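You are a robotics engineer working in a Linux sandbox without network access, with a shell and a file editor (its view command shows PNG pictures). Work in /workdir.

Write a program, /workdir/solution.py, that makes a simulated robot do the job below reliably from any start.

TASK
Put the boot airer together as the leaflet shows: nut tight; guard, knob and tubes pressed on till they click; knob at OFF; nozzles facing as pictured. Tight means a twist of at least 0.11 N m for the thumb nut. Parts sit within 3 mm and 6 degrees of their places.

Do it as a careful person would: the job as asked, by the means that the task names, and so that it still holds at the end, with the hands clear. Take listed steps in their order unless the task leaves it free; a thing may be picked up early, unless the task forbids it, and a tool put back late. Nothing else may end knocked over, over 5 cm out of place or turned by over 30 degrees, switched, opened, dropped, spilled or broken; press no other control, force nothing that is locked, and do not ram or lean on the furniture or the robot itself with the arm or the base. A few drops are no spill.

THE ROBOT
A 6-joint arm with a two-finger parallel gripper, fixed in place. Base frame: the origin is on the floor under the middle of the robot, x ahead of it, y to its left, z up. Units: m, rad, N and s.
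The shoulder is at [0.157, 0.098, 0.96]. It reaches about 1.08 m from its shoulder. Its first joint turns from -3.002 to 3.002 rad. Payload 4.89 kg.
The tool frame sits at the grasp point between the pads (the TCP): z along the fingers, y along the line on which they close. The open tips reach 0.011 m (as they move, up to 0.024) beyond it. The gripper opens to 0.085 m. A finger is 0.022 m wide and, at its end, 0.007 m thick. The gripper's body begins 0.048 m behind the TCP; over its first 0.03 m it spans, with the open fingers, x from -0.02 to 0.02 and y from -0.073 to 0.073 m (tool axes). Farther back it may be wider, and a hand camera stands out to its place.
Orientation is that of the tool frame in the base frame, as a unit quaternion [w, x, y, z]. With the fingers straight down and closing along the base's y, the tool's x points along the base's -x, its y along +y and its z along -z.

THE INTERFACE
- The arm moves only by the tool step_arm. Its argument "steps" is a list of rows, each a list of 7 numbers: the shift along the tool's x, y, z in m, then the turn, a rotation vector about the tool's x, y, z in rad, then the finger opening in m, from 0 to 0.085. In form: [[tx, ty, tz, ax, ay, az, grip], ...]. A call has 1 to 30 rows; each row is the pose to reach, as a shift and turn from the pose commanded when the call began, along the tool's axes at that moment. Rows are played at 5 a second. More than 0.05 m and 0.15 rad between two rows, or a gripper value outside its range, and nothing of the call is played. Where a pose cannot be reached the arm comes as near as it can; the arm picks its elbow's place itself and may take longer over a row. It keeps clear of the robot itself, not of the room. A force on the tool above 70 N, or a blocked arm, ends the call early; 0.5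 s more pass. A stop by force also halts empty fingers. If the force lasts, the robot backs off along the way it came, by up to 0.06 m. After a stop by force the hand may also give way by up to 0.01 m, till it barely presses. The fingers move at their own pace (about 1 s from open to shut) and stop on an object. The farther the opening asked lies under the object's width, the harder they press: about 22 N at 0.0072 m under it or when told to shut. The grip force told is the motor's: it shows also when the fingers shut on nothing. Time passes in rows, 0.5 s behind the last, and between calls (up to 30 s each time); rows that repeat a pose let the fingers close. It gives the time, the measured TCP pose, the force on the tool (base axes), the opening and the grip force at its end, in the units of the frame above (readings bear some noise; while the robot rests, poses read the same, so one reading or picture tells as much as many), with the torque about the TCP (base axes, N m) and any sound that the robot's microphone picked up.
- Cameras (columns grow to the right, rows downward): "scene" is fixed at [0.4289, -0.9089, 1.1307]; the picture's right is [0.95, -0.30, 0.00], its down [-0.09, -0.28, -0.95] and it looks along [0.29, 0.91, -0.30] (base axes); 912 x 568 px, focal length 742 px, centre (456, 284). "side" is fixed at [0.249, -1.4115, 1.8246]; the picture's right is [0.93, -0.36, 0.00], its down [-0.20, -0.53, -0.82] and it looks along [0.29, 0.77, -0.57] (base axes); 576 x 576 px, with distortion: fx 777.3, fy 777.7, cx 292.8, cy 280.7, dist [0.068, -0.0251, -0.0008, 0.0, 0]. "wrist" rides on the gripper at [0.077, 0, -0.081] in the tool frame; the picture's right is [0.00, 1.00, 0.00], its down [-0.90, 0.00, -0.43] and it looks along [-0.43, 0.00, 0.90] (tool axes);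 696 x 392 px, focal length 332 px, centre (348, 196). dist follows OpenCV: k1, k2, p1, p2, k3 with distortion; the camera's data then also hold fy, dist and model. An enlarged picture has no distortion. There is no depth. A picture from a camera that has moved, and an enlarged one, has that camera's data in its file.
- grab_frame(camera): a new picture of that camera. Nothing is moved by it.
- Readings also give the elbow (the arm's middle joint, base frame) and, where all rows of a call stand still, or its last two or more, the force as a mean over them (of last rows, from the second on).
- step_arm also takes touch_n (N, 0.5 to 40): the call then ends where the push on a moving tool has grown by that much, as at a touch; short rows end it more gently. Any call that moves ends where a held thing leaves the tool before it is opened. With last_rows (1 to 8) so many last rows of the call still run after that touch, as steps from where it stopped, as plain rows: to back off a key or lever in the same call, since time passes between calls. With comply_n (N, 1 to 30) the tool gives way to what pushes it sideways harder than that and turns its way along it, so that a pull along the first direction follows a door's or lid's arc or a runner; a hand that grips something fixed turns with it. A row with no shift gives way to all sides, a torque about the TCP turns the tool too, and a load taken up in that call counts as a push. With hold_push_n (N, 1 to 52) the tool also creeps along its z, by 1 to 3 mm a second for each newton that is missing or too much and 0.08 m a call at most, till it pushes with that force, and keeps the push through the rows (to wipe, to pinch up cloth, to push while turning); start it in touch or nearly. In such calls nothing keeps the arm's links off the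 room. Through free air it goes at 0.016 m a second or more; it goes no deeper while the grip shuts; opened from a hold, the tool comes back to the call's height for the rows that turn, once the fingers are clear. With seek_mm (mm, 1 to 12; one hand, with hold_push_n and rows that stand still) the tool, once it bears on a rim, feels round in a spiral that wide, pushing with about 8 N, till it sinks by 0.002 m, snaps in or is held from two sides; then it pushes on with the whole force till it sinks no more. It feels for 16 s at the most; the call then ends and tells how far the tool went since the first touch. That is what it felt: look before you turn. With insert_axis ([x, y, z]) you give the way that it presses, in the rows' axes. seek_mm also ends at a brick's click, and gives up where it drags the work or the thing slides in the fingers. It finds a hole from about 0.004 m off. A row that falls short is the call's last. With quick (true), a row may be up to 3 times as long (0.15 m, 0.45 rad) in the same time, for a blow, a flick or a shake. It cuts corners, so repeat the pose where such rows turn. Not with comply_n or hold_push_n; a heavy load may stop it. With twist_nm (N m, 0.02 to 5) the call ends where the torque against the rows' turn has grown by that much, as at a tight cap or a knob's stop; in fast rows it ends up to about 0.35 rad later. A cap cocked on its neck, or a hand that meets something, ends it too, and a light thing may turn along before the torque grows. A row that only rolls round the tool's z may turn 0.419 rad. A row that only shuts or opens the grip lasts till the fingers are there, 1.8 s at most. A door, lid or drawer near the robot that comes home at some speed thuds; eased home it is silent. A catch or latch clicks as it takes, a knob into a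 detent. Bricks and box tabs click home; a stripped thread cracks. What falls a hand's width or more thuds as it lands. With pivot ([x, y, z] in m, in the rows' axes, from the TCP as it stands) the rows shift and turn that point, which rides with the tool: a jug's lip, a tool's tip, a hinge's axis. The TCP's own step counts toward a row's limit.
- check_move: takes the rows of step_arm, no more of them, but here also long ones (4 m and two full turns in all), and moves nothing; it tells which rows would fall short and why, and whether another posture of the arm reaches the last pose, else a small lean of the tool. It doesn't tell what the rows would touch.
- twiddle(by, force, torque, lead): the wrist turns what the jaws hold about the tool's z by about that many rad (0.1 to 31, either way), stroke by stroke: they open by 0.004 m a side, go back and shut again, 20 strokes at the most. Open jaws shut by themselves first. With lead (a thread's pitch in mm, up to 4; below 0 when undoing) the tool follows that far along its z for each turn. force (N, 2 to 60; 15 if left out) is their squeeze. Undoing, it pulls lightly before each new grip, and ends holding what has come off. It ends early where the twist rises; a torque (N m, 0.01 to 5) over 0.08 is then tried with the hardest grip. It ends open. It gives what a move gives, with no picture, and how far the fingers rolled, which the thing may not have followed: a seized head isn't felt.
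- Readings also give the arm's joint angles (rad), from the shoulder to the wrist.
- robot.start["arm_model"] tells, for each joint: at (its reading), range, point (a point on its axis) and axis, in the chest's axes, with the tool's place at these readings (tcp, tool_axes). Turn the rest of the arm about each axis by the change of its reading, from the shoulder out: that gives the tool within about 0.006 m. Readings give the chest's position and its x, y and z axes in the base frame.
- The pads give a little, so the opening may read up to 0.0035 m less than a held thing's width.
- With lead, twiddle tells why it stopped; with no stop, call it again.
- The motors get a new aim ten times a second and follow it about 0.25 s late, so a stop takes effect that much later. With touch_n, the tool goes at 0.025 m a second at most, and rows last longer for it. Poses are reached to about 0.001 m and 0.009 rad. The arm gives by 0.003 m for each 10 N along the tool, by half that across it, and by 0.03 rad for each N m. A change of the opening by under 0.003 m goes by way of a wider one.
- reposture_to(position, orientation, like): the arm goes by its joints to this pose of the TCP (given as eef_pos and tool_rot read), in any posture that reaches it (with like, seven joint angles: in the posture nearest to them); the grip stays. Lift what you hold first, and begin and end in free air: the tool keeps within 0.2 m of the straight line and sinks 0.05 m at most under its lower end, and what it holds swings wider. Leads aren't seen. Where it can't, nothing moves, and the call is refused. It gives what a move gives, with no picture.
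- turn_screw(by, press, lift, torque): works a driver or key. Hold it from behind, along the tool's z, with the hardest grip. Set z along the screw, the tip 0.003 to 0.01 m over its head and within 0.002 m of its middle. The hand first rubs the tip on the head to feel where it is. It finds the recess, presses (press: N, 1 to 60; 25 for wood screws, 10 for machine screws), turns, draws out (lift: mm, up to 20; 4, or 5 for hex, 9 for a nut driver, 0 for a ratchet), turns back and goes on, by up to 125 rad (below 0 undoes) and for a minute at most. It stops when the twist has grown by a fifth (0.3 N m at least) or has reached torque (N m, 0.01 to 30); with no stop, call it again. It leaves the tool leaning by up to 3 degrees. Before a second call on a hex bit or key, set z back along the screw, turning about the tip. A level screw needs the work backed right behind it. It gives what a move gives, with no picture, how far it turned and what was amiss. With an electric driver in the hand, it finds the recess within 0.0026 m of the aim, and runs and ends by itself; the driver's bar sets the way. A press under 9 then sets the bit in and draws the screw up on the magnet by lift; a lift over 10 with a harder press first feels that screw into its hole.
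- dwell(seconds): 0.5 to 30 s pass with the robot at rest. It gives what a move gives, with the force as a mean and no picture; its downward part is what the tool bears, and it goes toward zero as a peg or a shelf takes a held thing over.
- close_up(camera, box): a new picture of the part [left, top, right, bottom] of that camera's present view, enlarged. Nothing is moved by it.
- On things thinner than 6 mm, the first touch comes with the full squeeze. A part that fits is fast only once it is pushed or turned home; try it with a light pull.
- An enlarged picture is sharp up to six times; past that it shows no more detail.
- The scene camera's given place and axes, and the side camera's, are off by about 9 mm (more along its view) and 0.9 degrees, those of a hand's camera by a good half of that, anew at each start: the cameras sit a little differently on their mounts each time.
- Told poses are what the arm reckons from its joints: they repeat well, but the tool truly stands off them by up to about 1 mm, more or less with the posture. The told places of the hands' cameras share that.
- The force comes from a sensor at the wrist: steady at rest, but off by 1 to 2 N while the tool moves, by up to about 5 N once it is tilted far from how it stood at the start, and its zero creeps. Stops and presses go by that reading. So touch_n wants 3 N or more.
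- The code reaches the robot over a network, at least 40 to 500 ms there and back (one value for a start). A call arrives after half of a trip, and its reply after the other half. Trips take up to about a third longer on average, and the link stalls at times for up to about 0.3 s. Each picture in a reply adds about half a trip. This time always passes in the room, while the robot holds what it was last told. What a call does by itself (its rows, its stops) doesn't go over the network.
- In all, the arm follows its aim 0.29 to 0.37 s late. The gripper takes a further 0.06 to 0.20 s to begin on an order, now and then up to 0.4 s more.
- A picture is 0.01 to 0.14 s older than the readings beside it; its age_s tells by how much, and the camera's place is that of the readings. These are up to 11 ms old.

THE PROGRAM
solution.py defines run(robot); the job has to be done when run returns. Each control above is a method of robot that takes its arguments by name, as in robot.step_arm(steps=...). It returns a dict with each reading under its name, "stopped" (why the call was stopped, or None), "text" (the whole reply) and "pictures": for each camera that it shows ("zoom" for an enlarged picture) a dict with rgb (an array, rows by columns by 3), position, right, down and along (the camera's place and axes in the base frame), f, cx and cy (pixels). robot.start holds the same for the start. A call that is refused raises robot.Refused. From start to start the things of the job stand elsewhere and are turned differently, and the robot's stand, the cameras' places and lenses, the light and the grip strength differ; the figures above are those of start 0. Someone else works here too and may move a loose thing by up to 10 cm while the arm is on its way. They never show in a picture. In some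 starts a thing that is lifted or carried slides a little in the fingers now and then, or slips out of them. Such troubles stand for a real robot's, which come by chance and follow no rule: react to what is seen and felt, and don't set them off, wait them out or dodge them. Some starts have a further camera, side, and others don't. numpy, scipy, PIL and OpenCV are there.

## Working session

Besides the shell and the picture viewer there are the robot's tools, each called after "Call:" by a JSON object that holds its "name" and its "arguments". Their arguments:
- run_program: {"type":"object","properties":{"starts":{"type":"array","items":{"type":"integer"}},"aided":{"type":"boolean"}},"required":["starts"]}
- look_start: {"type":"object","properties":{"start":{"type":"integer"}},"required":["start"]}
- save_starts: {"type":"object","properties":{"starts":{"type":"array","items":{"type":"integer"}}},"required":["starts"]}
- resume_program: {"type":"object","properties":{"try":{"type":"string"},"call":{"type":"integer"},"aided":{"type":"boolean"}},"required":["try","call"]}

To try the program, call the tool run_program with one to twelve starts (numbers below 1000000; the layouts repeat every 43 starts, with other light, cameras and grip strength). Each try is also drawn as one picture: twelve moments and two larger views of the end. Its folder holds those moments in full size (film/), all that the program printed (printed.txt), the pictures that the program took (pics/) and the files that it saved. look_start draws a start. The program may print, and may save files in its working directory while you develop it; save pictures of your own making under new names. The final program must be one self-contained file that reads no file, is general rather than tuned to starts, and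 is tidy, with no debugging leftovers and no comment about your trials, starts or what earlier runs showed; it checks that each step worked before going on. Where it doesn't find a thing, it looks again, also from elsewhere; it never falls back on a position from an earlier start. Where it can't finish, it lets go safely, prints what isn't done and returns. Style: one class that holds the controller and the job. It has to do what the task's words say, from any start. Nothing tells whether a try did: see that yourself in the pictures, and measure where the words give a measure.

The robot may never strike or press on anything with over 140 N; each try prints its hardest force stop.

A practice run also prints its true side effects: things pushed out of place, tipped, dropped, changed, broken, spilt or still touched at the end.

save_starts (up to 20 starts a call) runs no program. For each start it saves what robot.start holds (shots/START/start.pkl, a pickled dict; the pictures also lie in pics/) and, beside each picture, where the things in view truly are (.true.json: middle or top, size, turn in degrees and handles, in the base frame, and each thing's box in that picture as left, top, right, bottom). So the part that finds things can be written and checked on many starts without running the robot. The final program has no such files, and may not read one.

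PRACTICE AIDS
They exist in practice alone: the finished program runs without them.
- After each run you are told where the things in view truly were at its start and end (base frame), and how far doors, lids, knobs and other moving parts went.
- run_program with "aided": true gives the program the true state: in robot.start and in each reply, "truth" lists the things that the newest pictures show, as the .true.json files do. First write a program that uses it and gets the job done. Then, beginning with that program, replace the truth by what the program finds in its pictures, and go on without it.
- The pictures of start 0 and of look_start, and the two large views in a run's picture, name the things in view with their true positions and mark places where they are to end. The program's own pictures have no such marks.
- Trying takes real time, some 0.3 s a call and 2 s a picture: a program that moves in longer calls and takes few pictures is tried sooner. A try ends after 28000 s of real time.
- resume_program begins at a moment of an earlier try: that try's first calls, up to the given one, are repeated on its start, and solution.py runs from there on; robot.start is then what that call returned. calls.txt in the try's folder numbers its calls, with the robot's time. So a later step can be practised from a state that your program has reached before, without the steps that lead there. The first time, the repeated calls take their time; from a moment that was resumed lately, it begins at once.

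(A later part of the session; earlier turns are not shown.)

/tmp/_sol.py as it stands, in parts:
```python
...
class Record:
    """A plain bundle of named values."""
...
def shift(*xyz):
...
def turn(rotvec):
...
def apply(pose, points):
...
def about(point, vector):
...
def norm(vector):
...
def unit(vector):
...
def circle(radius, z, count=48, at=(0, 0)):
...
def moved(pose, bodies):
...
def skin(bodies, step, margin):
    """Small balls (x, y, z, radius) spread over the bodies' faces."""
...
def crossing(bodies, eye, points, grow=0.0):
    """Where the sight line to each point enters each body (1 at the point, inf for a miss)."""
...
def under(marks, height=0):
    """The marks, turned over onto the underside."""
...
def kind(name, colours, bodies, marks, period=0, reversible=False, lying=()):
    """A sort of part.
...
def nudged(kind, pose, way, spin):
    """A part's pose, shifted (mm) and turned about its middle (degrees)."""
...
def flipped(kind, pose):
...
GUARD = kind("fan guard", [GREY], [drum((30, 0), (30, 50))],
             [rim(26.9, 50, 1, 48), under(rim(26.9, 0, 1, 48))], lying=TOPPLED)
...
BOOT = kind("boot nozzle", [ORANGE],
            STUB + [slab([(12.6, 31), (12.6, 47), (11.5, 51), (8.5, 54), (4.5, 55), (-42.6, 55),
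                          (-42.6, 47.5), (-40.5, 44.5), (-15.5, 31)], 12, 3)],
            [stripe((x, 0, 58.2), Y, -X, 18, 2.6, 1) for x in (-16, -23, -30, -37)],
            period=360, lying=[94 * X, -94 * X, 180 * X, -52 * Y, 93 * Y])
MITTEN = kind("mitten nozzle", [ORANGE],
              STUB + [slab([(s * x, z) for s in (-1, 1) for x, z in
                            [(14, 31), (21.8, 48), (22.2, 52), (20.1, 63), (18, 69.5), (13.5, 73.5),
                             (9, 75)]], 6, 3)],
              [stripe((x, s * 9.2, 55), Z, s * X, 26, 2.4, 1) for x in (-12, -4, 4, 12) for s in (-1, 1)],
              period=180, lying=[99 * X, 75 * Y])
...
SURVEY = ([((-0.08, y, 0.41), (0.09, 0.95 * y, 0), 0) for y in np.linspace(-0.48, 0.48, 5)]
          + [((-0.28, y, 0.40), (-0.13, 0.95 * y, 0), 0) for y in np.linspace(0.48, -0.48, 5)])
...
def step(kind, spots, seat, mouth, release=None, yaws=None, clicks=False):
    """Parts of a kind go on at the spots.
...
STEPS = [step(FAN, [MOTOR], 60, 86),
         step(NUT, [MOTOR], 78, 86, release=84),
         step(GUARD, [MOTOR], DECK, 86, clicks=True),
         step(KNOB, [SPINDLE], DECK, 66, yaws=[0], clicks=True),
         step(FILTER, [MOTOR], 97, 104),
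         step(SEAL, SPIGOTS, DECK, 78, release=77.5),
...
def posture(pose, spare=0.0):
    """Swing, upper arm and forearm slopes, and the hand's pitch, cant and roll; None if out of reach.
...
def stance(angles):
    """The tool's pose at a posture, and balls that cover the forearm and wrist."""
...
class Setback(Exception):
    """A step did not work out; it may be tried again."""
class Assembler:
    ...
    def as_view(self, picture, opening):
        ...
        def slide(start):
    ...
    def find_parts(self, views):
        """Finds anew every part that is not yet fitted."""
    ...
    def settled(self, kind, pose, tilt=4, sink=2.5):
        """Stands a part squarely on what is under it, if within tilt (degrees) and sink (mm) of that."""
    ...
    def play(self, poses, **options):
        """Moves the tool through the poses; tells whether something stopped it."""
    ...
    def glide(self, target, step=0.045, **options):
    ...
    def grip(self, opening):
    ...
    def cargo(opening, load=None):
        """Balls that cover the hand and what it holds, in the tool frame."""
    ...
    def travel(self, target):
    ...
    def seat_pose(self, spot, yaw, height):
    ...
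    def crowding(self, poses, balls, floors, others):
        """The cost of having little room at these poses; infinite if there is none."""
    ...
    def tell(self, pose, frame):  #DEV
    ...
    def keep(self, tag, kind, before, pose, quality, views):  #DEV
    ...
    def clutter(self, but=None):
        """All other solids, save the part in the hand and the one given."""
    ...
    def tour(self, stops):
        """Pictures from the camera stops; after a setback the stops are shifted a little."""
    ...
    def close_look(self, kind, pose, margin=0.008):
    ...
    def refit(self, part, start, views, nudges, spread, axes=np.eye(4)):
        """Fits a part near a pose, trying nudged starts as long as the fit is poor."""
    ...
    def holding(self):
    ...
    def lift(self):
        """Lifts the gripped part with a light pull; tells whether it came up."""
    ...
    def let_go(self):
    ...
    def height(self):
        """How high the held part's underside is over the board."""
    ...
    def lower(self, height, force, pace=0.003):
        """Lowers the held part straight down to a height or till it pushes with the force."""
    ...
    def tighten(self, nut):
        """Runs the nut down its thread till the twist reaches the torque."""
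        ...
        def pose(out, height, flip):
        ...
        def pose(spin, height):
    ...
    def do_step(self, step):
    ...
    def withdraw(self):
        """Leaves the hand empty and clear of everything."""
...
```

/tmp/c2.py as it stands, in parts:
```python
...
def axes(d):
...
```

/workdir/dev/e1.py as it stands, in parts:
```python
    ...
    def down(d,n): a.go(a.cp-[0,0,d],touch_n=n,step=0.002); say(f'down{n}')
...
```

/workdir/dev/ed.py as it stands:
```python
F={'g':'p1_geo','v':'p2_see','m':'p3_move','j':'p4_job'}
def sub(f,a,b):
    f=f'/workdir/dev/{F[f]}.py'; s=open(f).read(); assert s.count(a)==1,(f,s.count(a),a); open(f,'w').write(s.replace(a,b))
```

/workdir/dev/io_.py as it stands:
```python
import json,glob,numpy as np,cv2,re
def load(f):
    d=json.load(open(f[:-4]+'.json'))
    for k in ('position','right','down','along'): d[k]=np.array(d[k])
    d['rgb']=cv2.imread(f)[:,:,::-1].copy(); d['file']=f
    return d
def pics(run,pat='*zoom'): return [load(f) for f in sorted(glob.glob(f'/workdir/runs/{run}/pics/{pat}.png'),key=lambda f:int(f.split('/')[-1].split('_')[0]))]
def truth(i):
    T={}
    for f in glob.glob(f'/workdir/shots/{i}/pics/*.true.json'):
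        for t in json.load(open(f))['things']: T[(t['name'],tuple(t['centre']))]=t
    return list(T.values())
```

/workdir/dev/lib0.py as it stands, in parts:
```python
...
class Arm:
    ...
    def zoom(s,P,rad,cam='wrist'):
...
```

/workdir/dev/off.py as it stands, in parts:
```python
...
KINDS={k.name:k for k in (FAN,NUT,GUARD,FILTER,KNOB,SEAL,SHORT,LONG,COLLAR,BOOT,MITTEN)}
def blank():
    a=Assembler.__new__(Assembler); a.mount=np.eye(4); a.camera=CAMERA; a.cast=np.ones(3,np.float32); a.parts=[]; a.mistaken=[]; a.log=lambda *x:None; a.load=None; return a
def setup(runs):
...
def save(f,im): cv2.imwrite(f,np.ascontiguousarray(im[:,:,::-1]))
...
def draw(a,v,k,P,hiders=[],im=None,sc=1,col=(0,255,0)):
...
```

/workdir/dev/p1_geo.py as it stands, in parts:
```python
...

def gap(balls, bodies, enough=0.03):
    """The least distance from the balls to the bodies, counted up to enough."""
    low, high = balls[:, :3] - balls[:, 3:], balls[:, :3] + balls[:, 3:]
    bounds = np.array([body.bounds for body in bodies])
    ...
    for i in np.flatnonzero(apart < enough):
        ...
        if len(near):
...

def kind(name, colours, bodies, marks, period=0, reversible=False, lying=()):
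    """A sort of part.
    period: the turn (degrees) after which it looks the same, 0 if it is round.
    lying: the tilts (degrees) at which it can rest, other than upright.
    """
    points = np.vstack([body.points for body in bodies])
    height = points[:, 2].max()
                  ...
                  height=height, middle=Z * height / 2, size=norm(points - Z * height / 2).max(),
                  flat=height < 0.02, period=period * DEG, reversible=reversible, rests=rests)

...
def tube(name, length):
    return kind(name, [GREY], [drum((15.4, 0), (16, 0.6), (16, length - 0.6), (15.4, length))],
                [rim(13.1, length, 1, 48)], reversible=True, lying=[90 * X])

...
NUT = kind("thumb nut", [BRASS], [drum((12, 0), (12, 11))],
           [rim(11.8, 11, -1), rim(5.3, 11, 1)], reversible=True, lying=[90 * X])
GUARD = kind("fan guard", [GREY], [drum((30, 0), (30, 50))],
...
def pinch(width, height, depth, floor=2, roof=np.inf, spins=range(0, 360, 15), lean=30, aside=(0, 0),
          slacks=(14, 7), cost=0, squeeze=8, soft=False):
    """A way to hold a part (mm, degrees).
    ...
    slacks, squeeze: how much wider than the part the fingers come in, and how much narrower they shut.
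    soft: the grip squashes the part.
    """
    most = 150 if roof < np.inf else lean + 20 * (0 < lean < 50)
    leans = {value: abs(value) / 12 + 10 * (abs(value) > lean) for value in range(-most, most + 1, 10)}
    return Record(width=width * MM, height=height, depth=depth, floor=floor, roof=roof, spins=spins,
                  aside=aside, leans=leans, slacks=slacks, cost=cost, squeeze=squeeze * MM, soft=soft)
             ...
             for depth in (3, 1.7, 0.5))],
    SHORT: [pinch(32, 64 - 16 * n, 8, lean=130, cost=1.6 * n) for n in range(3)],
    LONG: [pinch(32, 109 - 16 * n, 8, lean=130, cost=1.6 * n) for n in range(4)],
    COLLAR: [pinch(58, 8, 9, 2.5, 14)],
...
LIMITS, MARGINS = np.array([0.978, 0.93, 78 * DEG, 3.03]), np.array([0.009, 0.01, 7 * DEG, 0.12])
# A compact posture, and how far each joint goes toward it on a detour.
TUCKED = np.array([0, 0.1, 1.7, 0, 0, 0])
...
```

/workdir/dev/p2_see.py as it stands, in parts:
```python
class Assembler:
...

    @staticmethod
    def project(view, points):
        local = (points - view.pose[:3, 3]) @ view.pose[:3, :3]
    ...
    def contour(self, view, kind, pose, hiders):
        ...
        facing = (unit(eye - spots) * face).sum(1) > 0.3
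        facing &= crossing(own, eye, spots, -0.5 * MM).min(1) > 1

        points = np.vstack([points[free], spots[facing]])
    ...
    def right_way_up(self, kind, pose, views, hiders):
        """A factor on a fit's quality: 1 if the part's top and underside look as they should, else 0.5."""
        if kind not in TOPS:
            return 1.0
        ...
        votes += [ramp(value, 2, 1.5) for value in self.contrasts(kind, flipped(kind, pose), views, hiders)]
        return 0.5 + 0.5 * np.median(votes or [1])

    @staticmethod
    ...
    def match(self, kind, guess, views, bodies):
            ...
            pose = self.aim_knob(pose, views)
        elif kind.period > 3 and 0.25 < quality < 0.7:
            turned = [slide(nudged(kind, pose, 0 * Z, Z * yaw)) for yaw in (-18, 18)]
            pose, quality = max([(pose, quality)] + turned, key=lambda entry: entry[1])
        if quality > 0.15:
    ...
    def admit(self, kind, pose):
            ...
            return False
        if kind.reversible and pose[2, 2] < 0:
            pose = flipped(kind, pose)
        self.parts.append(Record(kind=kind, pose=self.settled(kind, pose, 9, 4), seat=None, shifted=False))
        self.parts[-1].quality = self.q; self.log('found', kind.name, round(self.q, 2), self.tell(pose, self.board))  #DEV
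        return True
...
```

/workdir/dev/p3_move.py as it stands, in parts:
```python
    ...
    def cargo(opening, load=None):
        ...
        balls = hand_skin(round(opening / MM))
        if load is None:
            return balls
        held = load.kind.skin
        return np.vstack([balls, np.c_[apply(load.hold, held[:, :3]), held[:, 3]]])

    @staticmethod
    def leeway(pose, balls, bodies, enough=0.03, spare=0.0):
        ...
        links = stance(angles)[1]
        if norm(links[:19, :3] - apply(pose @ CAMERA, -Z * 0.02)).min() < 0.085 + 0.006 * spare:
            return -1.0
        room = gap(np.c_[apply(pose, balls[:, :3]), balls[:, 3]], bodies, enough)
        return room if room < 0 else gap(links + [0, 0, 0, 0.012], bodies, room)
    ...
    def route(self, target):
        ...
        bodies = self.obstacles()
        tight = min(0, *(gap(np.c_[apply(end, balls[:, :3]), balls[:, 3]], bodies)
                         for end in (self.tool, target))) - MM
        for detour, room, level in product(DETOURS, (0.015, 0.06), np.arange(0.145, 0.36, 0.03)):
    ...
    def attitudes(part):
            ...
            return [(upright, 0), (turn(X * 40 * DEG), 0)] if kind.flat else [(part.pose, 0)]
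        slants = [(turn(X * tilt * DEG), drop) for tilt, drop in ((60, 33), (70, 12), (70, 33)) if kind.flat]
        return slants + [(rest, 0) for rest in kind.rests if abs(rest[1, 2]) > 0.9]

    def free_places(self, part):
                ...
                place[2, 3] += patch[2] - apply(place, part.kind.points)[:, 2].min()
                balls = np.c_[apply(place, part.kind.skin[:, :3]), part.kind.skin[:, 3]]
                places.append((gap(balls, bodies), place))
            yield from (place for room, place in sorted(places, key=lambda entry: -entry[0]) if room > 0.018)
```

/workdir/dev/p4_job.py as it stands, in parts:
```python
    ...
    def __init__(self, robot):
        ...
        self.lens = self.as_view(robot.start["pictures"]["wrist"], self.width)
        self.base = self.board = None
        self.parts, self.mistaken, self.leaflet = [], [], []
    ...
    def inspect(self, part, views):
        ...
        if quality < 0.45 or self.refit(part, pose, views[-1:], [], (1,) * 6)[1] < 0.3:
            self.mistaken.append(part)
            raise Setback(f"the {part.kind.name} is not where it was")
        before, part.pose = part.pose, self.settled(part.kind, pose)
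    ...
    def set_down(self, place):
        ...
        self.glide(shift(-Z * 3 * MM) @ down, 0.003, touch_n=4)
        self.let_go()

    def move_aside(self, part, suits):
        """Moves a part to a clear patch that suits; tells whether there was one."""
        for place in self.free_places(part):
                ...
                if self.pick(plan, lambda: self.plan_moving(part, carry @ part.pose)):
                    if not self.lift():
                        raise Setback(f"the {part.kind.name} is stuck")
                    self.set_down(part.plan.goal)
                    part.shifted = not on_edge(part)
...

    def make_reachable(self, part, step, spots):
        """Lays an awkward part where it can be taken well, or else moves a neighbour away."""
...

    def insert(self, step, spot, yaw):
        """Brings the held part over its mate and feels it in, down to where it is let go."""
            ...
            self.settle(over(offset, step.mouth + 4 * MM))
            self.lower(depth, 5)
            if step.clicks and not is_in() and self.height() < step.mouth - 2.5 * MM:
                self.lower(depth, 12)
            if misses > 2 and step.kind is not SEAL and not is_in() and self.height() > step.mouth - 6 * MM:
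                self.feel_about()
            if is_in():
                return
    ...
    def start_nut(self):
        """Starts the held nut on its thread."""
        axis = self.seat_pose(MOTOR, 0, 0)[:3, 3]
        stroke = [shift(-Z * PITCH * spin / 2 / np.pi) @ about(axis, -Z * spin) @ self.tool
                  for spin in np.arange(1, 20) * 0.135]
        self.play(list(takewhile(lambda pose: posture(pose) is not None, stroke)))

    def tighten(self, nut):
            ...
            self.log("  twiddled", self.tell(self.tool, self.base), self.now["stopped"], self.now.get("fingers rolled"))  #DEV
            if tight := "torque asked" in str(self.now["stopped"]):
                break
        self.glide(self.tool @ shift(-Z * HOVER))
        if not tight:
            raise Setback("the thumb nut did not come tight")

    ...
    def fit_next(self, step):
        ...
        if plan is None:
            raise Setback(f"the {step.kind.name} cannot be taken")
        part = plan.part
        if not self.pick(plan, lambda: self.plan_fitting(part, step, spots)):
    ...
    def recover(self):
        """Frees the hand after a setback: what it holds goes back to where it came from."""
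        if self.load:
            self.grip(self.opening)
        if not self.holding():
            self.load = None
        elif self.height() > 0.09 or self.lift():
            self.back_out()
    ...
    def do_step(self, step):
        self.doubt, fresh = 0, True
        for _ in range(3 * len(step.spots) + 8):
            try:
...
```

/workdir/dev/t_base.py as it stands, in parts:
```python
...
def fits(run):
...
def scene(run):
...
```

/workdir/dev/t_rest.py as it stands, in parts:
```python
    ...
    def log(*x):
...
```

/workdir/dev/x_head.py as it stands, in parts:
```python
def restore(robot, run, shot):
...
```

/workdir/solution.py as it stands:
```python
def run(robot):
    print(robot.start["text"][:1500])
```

```bash
cd /workdir && export OMP_NUM_THREADS=1 && python3 - <<'E'
exec(open('/workdir/dev/ed.py').read())
sub('m','''        if norm(links[:19, :3] - apply(pose @ CAMERA, -Z * 0.02)).min() < 0.085 + 0.006 * spare:
''','''        if np.min(norm(links[:19, None, :3] - apply(pose, BULGES[:, :3])) - BULGES[:, 3]) < 0.006 * spare:
''')
sub('g','''# A compact posture, and how far''','''# The camera and the knuckles, and how far each has to stay from the forearm's axis.
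BULGES = np.array([(*apply(CAMERA, -Z * 0.02), 0.085), (0, 0.05, -0.08, 0.09), (0, -0.05, -0.08, 0.09)])
# A compact posture, and how far''')
sub('v','''        elif kind.period > 3 and 0.25 < quality < 0.7:
            turned = [slide(nudged(kind, pose, 0 * Z, Z * yaw)) for yaw in (-18, 18)]
''','''        elif kind.height > 0.055 and (kind.period or abs(pose[2, 2]) < 0.5) and 0.22 < quality < 0.7:
            turned = [slide(nudged(kind, pose, 0 * Z, Z * yaw)) for yaw in (-15, 15)]
''')
E
grep -h "found mitten" runs/030_start97/log.txt | tail -1;  grep -h "found boot" runs/030_start102/log.txt | tail -1; grep -h "found mitten" runs/030_start100/log.txt | tail -4
cat > /tmp/t.py <<'E'
__name__='x'
exec(open('/workdir/dev/t_base.py').read())
w,*xyz=[0.229, 0.739, -0.403, 0.489]
T=shift(0.6531, 0.318, 0.9659)@turn(Rotation.from_quat([*xyz,w]).as_rotvec())
L=stance(posture(T))[1]; print(norm(L[:19,None,:3]-apply(T,BULGES[:,:3])).min(0))
E
python3 /tmp/t.py; python3 dev/crop.py "030_start97 $(grep -h 'found mitten' runs/030_start97/log.txt | tail -1 | cut -d' ' -f2 | tr -d '#') -105 173 15" "030_start102 $(grep -h 'found boot' runs/030_start102/log.txt | tail -1 | cut -d' ' -f2 | tr -d '#') 6 202 17" > /dev/null
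```

```text
1280 #189 found mitten nozzle 0.88 [-72.1 191.1 22.1 | 88.3 -55.5 -42.2]
1555 #223 found boot nozzle 0.94 [38.7 207.4 19.0 | -79.8 -59.1 55.0]
1262 #169 found mitten nozzle 1.0 [-179.4 387.2 -0.6 | -0.3 -0.3 167.7]
1385 #193 found mitten nozzle 0.32 [362.8 309.4 -3.3 | -95.1 12.3 129.6]
1436 #203 found mitten nozzle 0.33 [362.6 299.3 2.2 | 29.7 -107.9 -92.2]
1481 #213 found mitten nozzle 0.35 [363.1 298.8 -1.3 | 27.9 -104.5 -94.1]
[0.0999 0.0855 0.1641]
```

View /tmp/m.png

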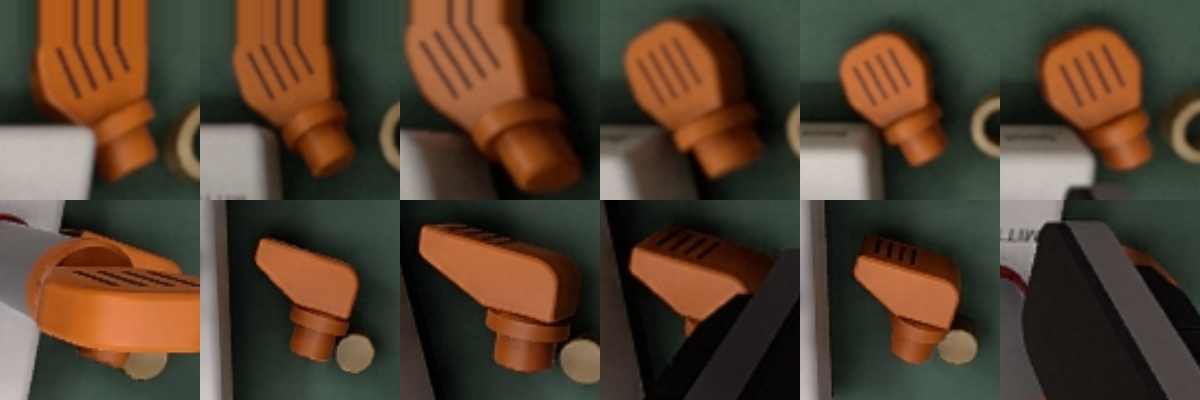

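```bash
cd /workdir && export OMP_NUM_THREADS=1 && python3 - <<'E'
exec(open('/workdir/dev/ed.py').read())
# drag
sub('m','''    @staticmethod
    def attitudes(part):''','''    def plan_dragging(self, part):
        """Where shut fingers can press on a part, and the way to draw it into free room; None if nowhere."""
        own, balls = moved(part.pose, part.kind.bodies), placed(part.pose, part.kind.skin)
        middle = apply(part.pose, part.kind.inside.mean(0))
        top = middle + Z * (1 - crossing(own, middle + Z, middle[None]).min())
        floors, others = self.floors(), self.clutter(part)
        fences = [body for body in floors + others if body.bounds[1, 2] > balls[:, 2].min() + 3 * MM]

        def merit(way):
            x, y, _ = apply(inv(self.board), top + way)
            return (sum(gap(balls + np.r_[way * t, 0], fences, 0.05) for t in (0.3, 0.6, 1))
                    - max(0, abs(x + 0.08) - 0.14, abs(y) - 0.42) + 0.005 * self.doubt * self.chance.random())

        way = max(circle(50, 0, 24), key=merit)
        for lean, yaw in product((0, 20, -20, 40, -40), sorted(range(-165, 181, 15), key=abs)):
            press = shift(top) @ turn(Z * yaw * DEG) @ turn(Y * lean * DEG) @ DOWN @ shift(-Z * tip(0))
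            poses = [shift(way * t + Z * up) @ press for t in (0, 0.5, 1) for up in (0, HOVER)]
            if self.crowding(poses, self.cargo(0), floors, others) < 2:
                return press, way
        return None

    @staticmethod
    def attitudes(part):''')
sub('g','''def gap(balls,''','''def placed(pose, balls):
    return np.c_[apply(pose, balls[:, :3]), balls[:, 3]]


def gap(balls,''')
sub('m','''        if load is None:
            return balls
        held = load.kind.skin
        return np.vstack([balls, np.c_[apply(load.hold, held[:, :3]), held[:, 3]]])
''','''        return np.vstack([balls, placed(load.hold, load.kind.skin)]) if load else balls
''')
sub('m','gap(np.c_[apply(pose, balls[:, :3]), balls[:, 3]], bodies, enough)','gap(placed(pose, balls), bodies, enough)')
sub('m','''*(gap(np.c_[apply(end, balls[:, :3]), balls[:, 3]], bodies)
                         for end in (self.tool, target))) - MM''','''*(gap(placed(end, balls), bodies) for end in (self.tool, target))) - MM''')
sub('m','''                balls = np.c_[apply(place, part.kind.skin[:, :3]), part.kind.skin[:, 3]]
                places.append((gap(balls, bodies), place))
''','''                places.append((gap(placed(place, part.kind.skin), bodies), place))
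''')
sub('j','''    def make_reachable(self, part, step, spots):''','''    def drag_clear(self, part):
        """Draws a part that cannot be gripped into free room, with the shut fingers pressed on its top."""
        plan = self.plan_dragging(part)
        if plan is None:
            return
        press, way = plan
        self.log("drag", part.kind.name, self.tell(press, self.board), way.round(3))  #DEV
        self.grip(0)
        self.travel(shift(Z * HOVER) @ press)
        if self.glide(shift(-Z * 4 * MM) @ press, 0.003, touch_n=4):
            self.glide(shift(way) @ self.tool, 0.003, hold_push_n=5, touch_n=12)
            self.log("  dragged", self.tell(self.tool, self.board), self.now["contact_force"])  #DEV
        self.glide(shift(Z * HOVER) @ self.tool, 0.01)

    def make_reachable(self, part, step, spots):''')
sub('j','''            raise Setback(f"the {step.kind.name} cannot be taken")
''','''            self.drag_clear(parts[0])
            raise Setback(f"the {step.kind.name} could not be gripped where it lay")
''')
# bore marks
sub('g','''                [rim(13.1, length, 1, 48)], reversible=True, lying=[90 * X])''','''                [rim(13.1, length, 1, 48), rim(13.1, 0, -1, 48)], reversible=True, lying=[90 * X], bore=12)''')
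sub('g','reversible=False, lying=()):','reversible=False, lying=(), bore=0):')
sub('g','''other than upright.
''','''other than upright.
    bore: the radius (mm) within which one can see through it along its axis.
''')
sub('g','''flat=height < 0.02, period=period * DEG, reversible=reversible, rests=rests)''','''flat=height < 0.02, period=period * DEG, reversible=reversible, rests=rests, bore=bore * MM)''')
sub('v','''        facing &= crossing(own, eye, spots, -0.5 * MM).min(1) > 1
''','''        enter = np.minimum(crossing(own, eye, spots, -0.5 * MM).min(1), 2)
        facing &= (enter > 1) | (norm(apply(inv(pose), eye + enter[:, None] * (spots - eye))[:, :2]) < kind.bore)
''')
E
cat > /tmp/t.py <<'E'
__name__='x'
exec(open('/workdir/dev/t_base.py').read())
ims=[]
for run in sorted(glob.glob('/workdir/runs/0[23][0278]_*')):
    r=os.path.basename(run)
    if not os.path.exists(run+'/fits.pkl'): continue
    a,ends,views,parts=scene(r); a.doubt=0; log=open(run+'/log.txt').read()
    fs=sorted(glob.glob(f'{run}/pics/*zoom.png'),key=lambda f:int(f.split('/')[-1].split('_')[0]))
    for x in fits(r):
        K=KINDS[x['kind']]
        if not K.bore or x['tag']!='hold': continue
        eye=apply(inv(x['pose'])@x['tool']@CAMERA,0*Z)
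        if norm(eye[:2])>.035: continue
        a.parts=[]; part=a.load=Record(kind=K,pose=x['pose']); V=[a.as_view(load(fs[n-1]),x['width']) for n in x['views']]
        across,along=x['tool'][:3,1],x['before'][:3,2]; axes=np.eye(4); axes[:3,:3]=np.c_[unit(np.cross(across, along)), across, along]
        p,q=a.refit(part,x['before'],V,[(0*Z,across*s*14) for s in (-1,1)],(5,1.5,5,2,6,10),axes); n=x['views'][0]
        m=re.search(rf'#{n}   lower 5 \w+ \[(\S+) (\S+) (\S+)',log)
        print(r[1:3]+r[9:],n,K.name[0],f"{x['quality']:.2f}>{q:.2f}",np.round((inv(x['base'])@p-inv(x['base'])@x['pose'])[:3,3]/MM,1),m and ' '.join(m.groups()))
        if len(ims)<12 and (r!='030_start107' and len(ims)<8 or n in(199,201,202,208)): ims.append(cv2.resize(draw(a,V[0],K,p,[]),(375,211)))
save('/tmp/m.png',np.vstack([np.hstack(ims[i:i+4]) for i in range(0,len(ims)-3,4)]))
E
python3 /tmp/t.py
```

```text
2047 149 l 0.67>0.71 [-0.4  0.1  0. ] None
2047 150 l 0.76>0.70 [-0.5  0.2 -1.9] 49.6 -61.8 59.9
2055 62 s 0.74>0.71 [-0.4 -0.   0.6] -20.1 127.7 59.3
2898 65 s 0.74>0.68 [ 0.2  0.1 -1.8] -20.2 127.6 60.5
30105 120 l 0.62>0.61 [-0.1  0.1  0. ] None
30105 121 l 0.65>0.66 [-0.1  0.1  0. ] 50.2 -62.0 60.2
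30107 199 l 0.79>0.59 [ 2.9 -2.3 -1.9] None
30107 200 l 0.76>0.60 [ 1.6 -1.9 -1.2] 49.7 62.1 77.7
30107 201 l 0.73>0.62 [ 3.2 -3.6 -0.4] None
30107 202 l 0.72>0.66 [ 0.8 -3.5 -0.3] 50.2 60.8 80.7
30107 203 l 0.70>0.60 [-1.6  1.6  0.1] 48.8 62.8 80.8
30107 204 l 0.70>0.62 [0.8 0.7 0. ] 49.2 60.2 81.0
30107 205 l 0.68>0.58 [-1.3 -1.  -0.1] 51.6 62.1 80.9
30107 206 l 0.67>0.59 [-4.3  2.9  0.5] 47.9 61.9 81.0
30107 207 l 0.71>0.66 [-11.6  10.8   1.1] None
30107 208 l 0.74>0.63 [-11.   13.1  -2.1] 49.8 61.5 78.9
30107 209 l 0.44>0.20 [  9.4  -0.2 -10.6] None
```

View /tmp/m.png

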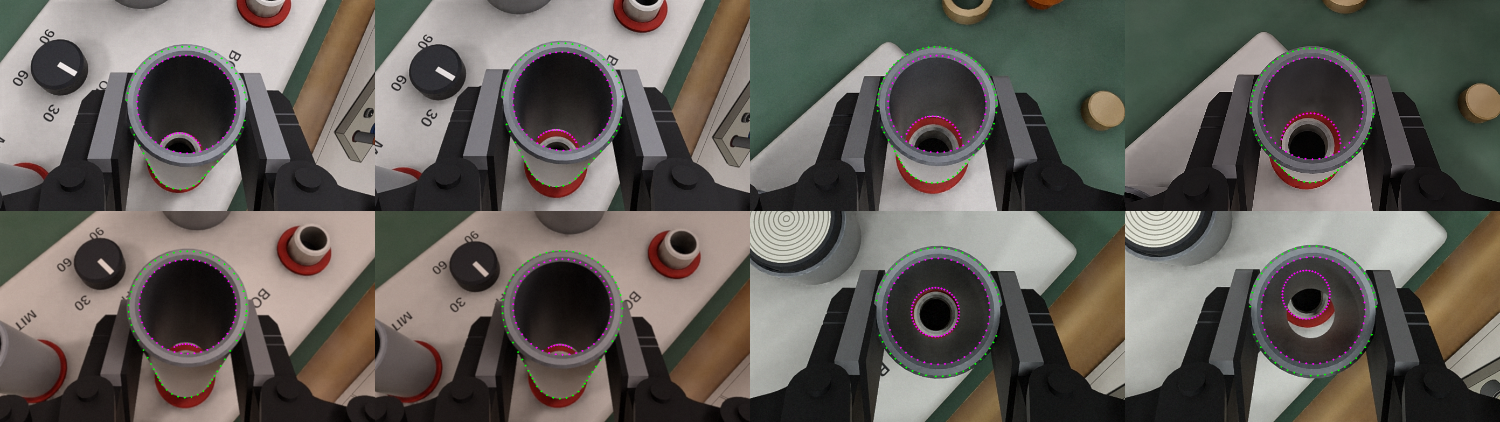

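```bash
cd /workdir && export OMP_NUM_THREADS=1 && python3 - <<'E'
exec(open('/workdir/dev/ed.py').read())
sub('g','''                [rim(13.1, length, 1, 48), rim(13.1, 0, -1, 48)], reversible=True, lying=[90 * X], bore=12)''','''                [rim(13.1, length, 1, 48)], reversible=True, lying=[90 * X])''')
sub('g','reversible=False, lying=(), bore=0):','reversible=False, lying=()):')
sub('g','''    bore: the radius (mm) within which one can see through it along its axis.
''','')
sub('g',''', rests=rests, bore=bore * MM)''',''', rests=rests)''')
sub('v','''        enter = np.minimum(crossing(own, eye, spots, -0.5 * MM).min(1), 2)
        facing &= (enter > 1) | (norm(apply(inv(pose), eye + enter[:, None] * (spots - eye))[:, :2]) < kind.bore)
''','''        facing &= crossing(own, eye, spots, -0.5 * MM).min(1) > 1
''')
sub('g','slacks=(14, 7), cost=0, squeeze=8, soft=False):','slacks=(14, 7), cost=0, squeeze=8, soft=False, blind=()):')
sub('g','''    soft: the grip squashes the part.
''','''    soft: the grip squashes the part. blind: leans at which the camera sees the part only end on.
''')
sub('g','''    leans = {value: abs(value) / 12 + 10 * (abs(value) > lean) for value in range(-most, most + 1, 10)}
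''','''    leans = {value: abs(value) / 12 + 10 * (abs(value) > lean or value in blind)
             for value in range(-most, most + 1, 10)}
''')
sub('g','lean=130, cost=1.6 * n) for n in range(3)]','lean=130, cost=1.6 * n, blind=(30, 40)) for n in range(3)]')
sub('g','lean=130, cost=1.6 * n) for n in range(4)]','lean=130, cost=1.6 * n, blind=(30, 40)) for n in range(4)]')

# wrong way up, found by trying
sub('g','''[rim(11.8, 11, -1), rim(5.3, 11, 1)], reversible=True, lying=[90 * X])''','''[rim(11.8, 11, -1), rim(5.3, 11, 1), under(rim(11.8, 0, -1)), under(rim(5.3, 0, 1))],
           lying=[90 * X])''')
E
grep -h "plan .* tube" runs/02[0278]_*/log.txt | awk '{print $9}' | sort | uniq -c | tr '\n' ' '; grep -h -A3 "plan fan guard" runs/02[0278]_*/log.txt | head -0; for f in runs/02[0278]_*/log.txt; do sed -n '/plan fan guard/,/seated/p' $f | grep " lower " | awk '{printf "%s:%s ", $4,$8}'; done | fold -w 200
```

```text
      6 -10,       2 -20,       3 -30,       1 -50,       1 -60,     362 0,      13 50,      15 60,      46 70,       5 80, 5:53.3 5:52.7 5:53.0 5:52.4 5:53.1 5:52.5 5:53.3 5:53.1 5:53.3 5:53.0 5:53.3 5:52.9 5:52.7 5:52.8 5:53.4 5:53.1 5:52.9 5:52.6 5:52.7 5:52.9 5:53.4 5:52.5 5:52.6 5:52.7 5:53.1 5:53.3 5:52.9 5:52.7 5:52
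.3 5:53.2 5:53.0 5:53.0 5:52.5 5:53.0 5:53.2 5:52.7 5:53.3 5:52.9 5:53.3 5:52.3 5:53.0 5:52.8 5:52.3 5:53.1 5:53.2 5:52.9 5:53.0 5:53.1 
```

```bash
cd /workdir && export OMP_NUM_THREADS=1 && python3 - <<'E'
exec(open('/workdir/dev/ed.py').read())
sub('v','''        """A factor on a fit's quality: 1 if the part's top and underside look as they should, else 0.5."""
''','''        """A factor on a fit's quality: under 1 if the part's top and underside do not look as they should."""
''')
sub('v','''        return 0.5 + 0.5 * np.median(votes or [1])
''','''        return 1 - (0.2 + 0.3 * abs(pose[2, 2])) * (1 - np.median(votes or [1]))
''')
sub('v','''        if kind.reversible and pose[2, 2] < 0:
            pose = flipped(kind, pose)
        self.parts.append(Record(kind=kind, pose=self.settled(kind, pose, 9, 4), seat=None, shifted=False))
''','''        before = self.reversed
        same = before and before.kind is kind and norm(apply(pose - before.pose, kind.middle)) < 0.03
        if same and pose[:3, 2] @ before.pose[:3, 2] < -0.7 or kind.reversible and pose[2, 2] < 0:
            pose = flipped(kind, pose)
        self.parts.append(Record(kind=kind, pose=self.settled(kind, pose, 9, 4), seat=None, shifted=False))
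        self.reversed = self.parts[-1] if same else before
''')
sub('j','self.base = self.board = None','self.base = self.board = self.reversed = None')
sub('j','''                    if not self.lift():
                        raise''','''                    if not self.lift():
                        self.reversed = None
                        raise''')
sub('j','''            self.lower(depth, 5)
''','''            self.lower(depth, 5)
            if step.kind is GUARD and self.height() > 0.079:
                self.reverse(self.load)
''')
sub('j','''    def insert(self, step, spot, yaw):''','''    def reverse(self, part):
        """Takes note that a part has proved to be the other way up than it looked."""
        part.pose, part.hold = flipped(part.kind, part.pose), flipped(part.kind, part.hold)
        self.reversed = part
        raise Setback(f"the {part.kind.name} is the wrong way up")

    def insert(self, step, spot, yaw):''')
sub('j','''        """Starts the held nut on its thread."""
        axis = self.seat_pose(MOTOR, 0, 0)[:3, 3]
        stroke = [shift(-Z * PITCH * spin / 2 / np.pi) @ about(axis, -Z * spin) @ self.tool
                  for spin in np.arange(1, 20) * 0.135]
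        self.play(list(takewhile(lambda pose: posture(pose) is not None, stroke)))
''','''        """Starts the held nut on its thread and lets go; one that is upside down then slides down."""
        nut, start = self.load, self.seat_pose(MOTOR, 0, 0.085)
        stroke = [shift(-Z * PITCH * spin / 2 / np.pi) @ about(start[:3, 3], -Z * spin) @ self.tool
                  for spin in np.arange(1, 20) * 0.135]
        self.play(list(takewhile(lambda pose: posture(pose) is not None, stroke)))
        self.let_go()
        view = self.close_look(NUT, start, 0.016)
        pose, quality = self.refit(nut, start, [view], [(-7 * Z, 0 * Z)], (0.7, 0.7, 8, 4, 4, 20))
        self.log("  thread", round(quality, 2), self.tell(pose, start)); self.keep("thread", NUT, start, pose, quality, [view])  #DEV
        if quality > 0.45 and (start - pose)[2, 3] > 5 * MM:
            nut.pose = pose
            self.reverse(nut)
''')
sub('j','''            if tight := "torque asked" in str(self.now["stopped"]):
                break
        self.glide(self.tool @ shift(-Z * HOVER))
        if not tight:
''','''            if stopped := self.now["stopped"]:
                break
        self.glide(self.tool @ shift(-Z * HOVER))
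        if "torque asked" not in str(stopped):
''')
sub('j','''        self.let_go()
        if part.kind is NUT:
            self.tighten(part)
''','''        if self.load:
            self.let_go()
        if part.kind is NUT:
            self.tighten(part)
''')
sub('m','''((60, 33), (70, 12), (70, 33)) if kind.flat]
        return slants + [''','''((60, 33), (70, 12), (70, 33))]
        return slants * (kind.flat and kind is not NUT) + [''')
sub('j','range(3 * len(step.spots) + 8)','range(3 * len(step.spots) + 12)')
E
cat dev/t_rest.py | head -50; cat dev/fake.py | head -60
```

```text
"""random rests: t_rest.py 'kind name' n rest..."""
__name__='x'
exec(open('/workdir/dev/t_job.py').read())
W=pickle.load(open('/workdir/dev/worlds.pkl','rb')); os.chdir('/tmp'); rng=np.random.default_rng(1)
kind=KINDS[sys.argv[1]]; st=STEP_OF[kind]
for r in map(int,sys.argv[3:]):
  res=[]
  for i in range(int(sys.argv[2])):
    w=W[rng.choice(list(W))]; a=Assembler(F(0)); out=[]
    def log(*x):
        if x[0] in('SETBACK','plan'):
            t=' '.join(map(str,x[2:] or x[1:]))
            if t not in out: out.append(t)
    a.clings=lambda p:False; a.log=log; a.keep=lambda *x:None; a.refit=lambda part,start,*x:(start,1.0)
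    sd=a.set_down
    def set_down(place):
        p=a.load; sd(place); ax=place[:3,2]; t=angle(ax,Z)
        if p.kind.flat and t>.01:
            place=about(apply(place,p.kind.middle),swing(ax,Z)*(1 if t<(1.07 if p.kind is KNOB else 1.25) else (t-np.pi/2)/t))@place; place[2,3]+=a.base[2,3]-apply(place,p.kind.points)[:,2].min()
        p.pose=place
    a.set_down=set_down
    tv=a.travel
    def travel(T):
        if a.route(T) is None:
            balls=a.cargo(max(a.width,a.opening),a.load); B=a.obstacles()
            print('   noroute load',bool(a.load),posture(a.tool),posture(T))
            for level in (.145,.235,.325):
                up,ov=(a.raised(e,balls,level,.015) for e in (a.tool,T))
                print('     ',level,[None if e is None else posture(e).round(2) for e in (up,ov)])
                if up is not None and ov is not None: print('      ',[round(min(a.leeway(p,balls,B) for p in L),3) for L in (line(a.tool,up,.015),sweep(posture(up),posture(ov)),line(ov,T,.015))])
        tv(T)
    a.travel=travel
    a.base=a.board=w['base']; a.leaflet=[solid(p) for p in w['leaflet']]
    a.parts=[Record(kind=s.kind,pose=a.seat_pose(sp,(s.yaws or [0])[0],s.seat),seat=sp,shifted=False) for s in STEPS[:STEPS.index(st)] for sp in s.spots]
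    a.parts+=[Record(kind=KINDS[n],pose=p,seat=None,shifted=False) for n,p in w['parts'] if STEPS.index(STEP_OF[KINDS[n]])>STEPS.index(st)]
    while True:
        x,y=rng.uniform(-.26,.25),rng.uniform(-.53,.5); z=0 if x<.11 and abs(y)<.45 else -.01
        P=a.base@shift(x,y,z+.0002)@turn(Z*rng.uniform(0,7))@kind.rests[r]
        if gap(np.c_[apply(P,kind.skin[:,:3]),kind.skin[:,3]],a.obstacles())>0: break
    p=Record(kind=kind,pose=P,seat=None,shifted=False); a.parts.append(p); a.glide(shift(HOME)@DOWN); t=time.time()
    for n in range(4):
        try: a.fit_next(st)
        except Setback as e: log('SETBACK',e); break
        if p.seat: break
    res.append(f'{n+1 if p.seat else "X"}/{time.time()-t:.0f}s')
    if not p.seat or os.environ.get('V'): print('  ',r,f"r{norm((P[:3,3]-SHOULDER)[:2]):.2f}",desc(a,kind,P),out,flush=True)
  print(kind.name,r,*res,flush=True)
# kinematic stand-in for the robot: checks row limits, gives stored pictures
class Fake:
    class Refused(Exception): pass
    def __init__(s,i):
        s.start=pickle.load(open(f'/workdir/shots/{i}/start.pkl','rb')); q=s.start['tool_rot']
        s.T=shift(s.start['eef_pos']); s.T[:3,:3]=Rotation.from_quat([*q[1:],q[0]]).as_matrix(); s.t=0; s.w=.085
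    def rep(s):
        q=Rotation.from_matrix(s.T[:3,:3]).as_quat()
        return {'stopped':None,'clock':round(s.t,1),'eef_pos':s.T[:3,3].round(4),'tool_rot':np.round([q[3],*q[:3]],3),'gripper_width':s.w,'joint angles':posture(s.T)}
    def step_arm(s,steps,**k):
        assert len(steps)<=30; T0=s.T; P=np.eye(4)
        for r in steps:
            N=shift(r[:3])@turn(r[3:6]); assert norm(N[:3,3]-P[:3,3])<=.05 and norm(rotvec(inv(P)@N))<=.15,(r,); P=N; s.t+=.2
        s.T=T0@P; s.t+=.8; s.w=r[6]; return s.rep()
    def close_up(s,camera,box):
        p=dict(s.start['pictures']['wrist']); C=s.T@CAMERA; p.update(position=C[:3,3],right=C[:3,0],down=C[:3,1],along=C[:3,2]); return {'pictures':{'zoom':p}}
```

```bash
cd /workdir && export OMP_NUM_THREADS=1 && python3 - <<'E'
exec(open('/workdir/dev/ed.py').read())
sub('j','''            if step.kind is GUARD and self.height() > 0.079:
                self.reverse(self.load)
''','')
sub('j','''                self.lower(depth, 12)
            if misses > 2''','''                self.lower(depth, 12)
                if step.kind is GUARD and misses and self.holding() and self.height() > 0.079:
                    self.reverse(self.load)
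            if misses > 2''')
sub('j','''            self.mistaken.append(part)
''','''            self.mistaken, self.reversed = self.mistaken + [part], None
''')
E
cat > dev/x_go.py <<'E'


def run(robot):
    import json
    name, shot, steps = min(json.load(open("/workdir/dev/resume.json")), key=lambda e: abs(e[0] - robot.start["clock"]))[1:]
    a = restore(robot, name, shot)
    a.mishaps = (Setback, robot.Refused, ValueError, cv2.error)
    a.reversed, a.haven, a.limit, a.load = None, a.tool, robot.start["clock"] + 900, None
    a.doubt = 1
    a.find_parts(a.tour(SURVEY))
    for i in steps:
        a.do_step(STEPS[i])
    a.withdraw()
E
cat > dev/xbuild.sh <<'E'
cd /workdir; cat dev/p[0-9]_*.py dev/x_head.py dev/x_go.py > solution.py; python3 -m py_compile solution.py
E
bash dev/xbuild.sh
grep -E " (97[7-9]|98[01])\.. s" runs/030_start97/calls.txt; grep -E " (124[4-7])\.. s" runs/030_start102/calls.txt;  grep -E " (56[1-3])\.. s" runs/030_start106/calls.txt; grep -E " (21[7-9])\.. s" runs/030_start94/calls.txt
echo '[[980,"030_start97",135,[9]],[1246,"030_start102",169,[10]],[222,"030_start101",37,[1]],[562,"030_start106",64,[2]],[218,"030_start94",34,[0]]]' > dev/resume.json
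cat > /tmp/t.py <<'E'
__name__='x'
exec(open('/workdir/dev/t_base.py').read())
for r,e,K in (('030_start97',189,MITTEN),('030_start102',223,BOOT)):
    a,ends,views,parts=scene(r); a.doubt=1; a.reversed=None; a.chance=np.random.default_rng(0); a.parts=parts(e); a.find_parts(views(e))
    p=[p for p in a.parts if p.kind is K and not p.seat and p.pose[2,2]<.5][0]; t=time.time(); P,w=a.plan_dragging(p); print(a.tell(P,a.base),w.round(3),time.time()-t)
E
sed -i 's/a.mistaken=\[\];/a.mistaken=[]; a.reversed=None;/' dev/off.py; python3 /tmp/t.py
```

```text
457 978.2 s step_arm
458 979.7 s step_arm
459 980.9 s step_arm
558 1245.2 s step_arm
559 1246.4 s step_arm
175 561.5 s step_arm
176 561.7 s close_up
89 217.1 s step_arm
90 218.7 s step_arm
91 219.9 s step_arm
[-104.6 172.8 48.7 | 0.4 -179.8 0.0] [-0.05  0.    0.  ] 0.08054637908935547
[11.5 213.8 54.7 | 42.9 -154.6 7.6] [-0.05  0.    0.  ] 0.17178773880004883
```

Call:
{"name": "resume_program", "arguments": {"try": "030_start101", "call": 112, "aided": true}}

```text
start 101: the program crashed; ended at 668 s after 164 calls; force stops 0; side effects: none; picture: runs/035_start101/film.png
truly, at the start (base frame, m): heater base middle [0.725, 0.035, 0.793], turned -90.0 degrees; fan wheel middle [0.509, 0.462, 0.759], turned 139.0 degrees; air filter middle [0.475, -0.001, 0.758], turned -145.0 degrees; seal ring middle [0.513, 0.345, 0.761], turned -90.0 degrees; boot nozzle middle [0.635, 0.245, 0.779], turned 118.0 degrees; drip collar middle [0.709, 0.437, 0.758], turned -137.0 degrees; seal ring middle [0.513, -0.275, 0.761], turned -90.0 degrees; boot nozzle middle [0.47, -0.402, 0.779], turned -23.0 degrees; drip collar middle [0.607, -0.445, 0.748], turned -154.0 degrees; seal ring middle [0.513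, 0.27, 0.761], turned -90.0 degrees; mitten nozzle middle [0.82, 0.381, 0.789], turned -125.0 degrees; seal ring middle [0.513, -0.2, 0.761], turned -90.0 degrees; mitten nozzle middle [0.667, -0.333, 0.789], turned -115.0 degrees; thumb nut middle [0.486, 0.124, 0.755], turned 99.0 degrees; fan guard middle [0.562, -0.094, 0.775], turned -78.0 degrees; timer knob middle [0.481, 0.175, 0.759], turned 54.0 degrees
truly, at the end (base frame, m): heater base middle [0.725, 0.035, 0.793], turned -90.0 degrees; fan wheel middle [0.685, 0.076, 0.819], turned 131.0 degrees; air filter middle [0.475, -0.001, 0.758], turned -145.0 degrees; seal ring middle [0.513, 0.345, 0.761], turned -90.0 degrees; boot nozzle middle [0.635, 0.245, 0.779], turned 118.0 degrees; drip collar middle [0.709, 0.437, 0.758], turned -137.0 degrees; seal ring middle [0.513, -0.275, 0.761], turned -90.0 degrees; boot nozzle middle [0.47, -0.402, 0.779], turned -23.0 degrees; drip collar middle [0.607, -0.445, 0.748], turned -154.0 degrees; seal ring middle [0.513, 0.27, 0.761], turned -90.0 degrees; mitten nozzle middle [0.82, 0.381, 0.789], turned -125.0 degrees; seal ring middle [0.513, -0.2, 0.761], turned -90.0 degrees; mitten nozzle middle [0.667, -0.333, 0.789], turned -115.0 degrees; thumb nut middle [0.685, 0.076, 0.833], turned 97.0 degrees; fan guard middle [0.562, -0.094, 0.775], turned -78.0 degrees; timer knob middle [0.481, 0.175, 0.759], turned 54.0 degrees
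Trying again: the thumb nut is the wrong way up.
Trying again: the thumb nut could not be gripped where it lay.
Trying again: the thumb nut could not be gripped where it lay.
Trying again: the thumb nut could not be gripped where it lay.
Trying again: the thumb nut could not be gripped where it lay.
Trying again: the thumb nut could not be gripped where it lay.
Traceback (most recent call last):
  File "solution.py", line 1868, in run
    a.do_step(STEPS[i])
    ~~~~~~~~~^^^^^^^^^^
  File "solution.py", line 1798, in do_step
    raise Setback(f"the {step.kind.name} could not be fitted")
<run_path>.Setback: the thumb nut could not be fitted
```

Call:
{"name": "resume_program", "arguments": {"try": "030_start97", "call": 459, "aided": true}}

```text
start 97: the program crashed; ended at 1491 s after 173 calls; force stops 0; side effects: none; picture: runs/036_start97/film.png
truly, at the start (base frame, m): heater base middle [0.686, 0.039, 0.793], turned -90.0 degrees; fan wheel middle [0.54, 0.175, 0.759], turned -90.0 degrees; air filter middle [0.47, 0.02, 0.758], turned 102.0 degrees; seal ring middle [0.476, 0.35, 0.761], turned -90.0 degrees; boot nozzle middle [0.729, 0.424, 0.779], turned 34.0 degrees; drip collar middle [0.482, 0.466, 0.758], turned -73.0 degrees; seal ring middle [0.473, -0.27, 0.761], turned -90.0 degrees; boot nozzle middle [0.824, -0.253, 0.769], turned 132.0 degrees; drip collar middle [0.43, -0.343, 0.758], turned -102.0 degrees; seal ring middle [0.475, 0.275, 0.761], turned -90.0 degrees; mitten nozzle middle [0.589, 0.331, 0.789], turned -113.0 degrees; seal ring middle [0.474, -0.195, 0.761], turned -90.0 degrees; mitten nozzle middle [0.639, -0.276, 0.789], turned -169.0 degrees; thumb nut middle [0.553, 0.258, 0.755], turned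 -149.0 degrees; fan guard middle [0.546, 0.045, 0.775], turned 89.0 degrees; timer knob middle [0.432, 0.092, 0.759], turned 27.0 degrees
truly, at the end (base frame, m): heater base middle [0.686, 0.039, 0.793], turned -90.0 degrees; fan wheel middle [0.647, 0.079, 0.819], turned -45.0 degrees; air filter middle [0.647, 0.079, 0.855], turned 82.0 degrees; seal ring middle [0.736, -0.022, 0.807], turned -89.0 degrees; boot nozzle middle [0.729, 0.424, 0.779], turned 34.0 degrees; drip collar middle [0.736, 0.101, 0.818], turned -56.0 degrees; seal ring middle [0.666, 0.167, 0.807], turned -90.0 degrees; boot nozzle middle [0.824, -0.253, 0.769], turned 132.0 degrees; drip collar middle [0.736, -0.023, 0.818], turned -99.0 degrees; seal ring middle [0.736, 0.102, 0.807], turned -90.0 degrees; mitten nozzle middle [0.579, 0.212, 0.765], turned 119.0 degrees; seal ring middle [0.665, -0.088, 0.807], turned -90.0 degrees; mitten nozzle middle [0.666, -0.088, 0.911], turned -91.0 degrees; thumb nut middle [0.646, 0.079, 0.834], turned -147.0 degrees; fan guard middle [0.646, 0.079, 0.829], turned 89.0 degrees; timer knob middle [0.64, -0.013, 0.813], turned -90.0 degrees
Trying again: the mitten nozzle could not be gripped where it lay.
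Trying again: the mitten nozzle could not be gripped where it lay.
Trying again: the mitten nozzle could not be gripped where it lay.
Trying again: the mitten nozzle could not be gripped where it lay.
Trying again: the mitten nozzle could not be gripped where it lay.
Trying again: the mitten nozzle could not be gripped where it lay.
Traceback (most recent call last):
  File "solution.py", line 1868, in run
    a.do_step(STEPS[i])
    ~~~~~~~~~^^^^^^^^^^
  File "solution.py", line 1798, in do_step
    raise Setback(f"the {step.kind.name} could not be fitted")
<run_path>.Setback: the mitten nozzle could not be fitted
```

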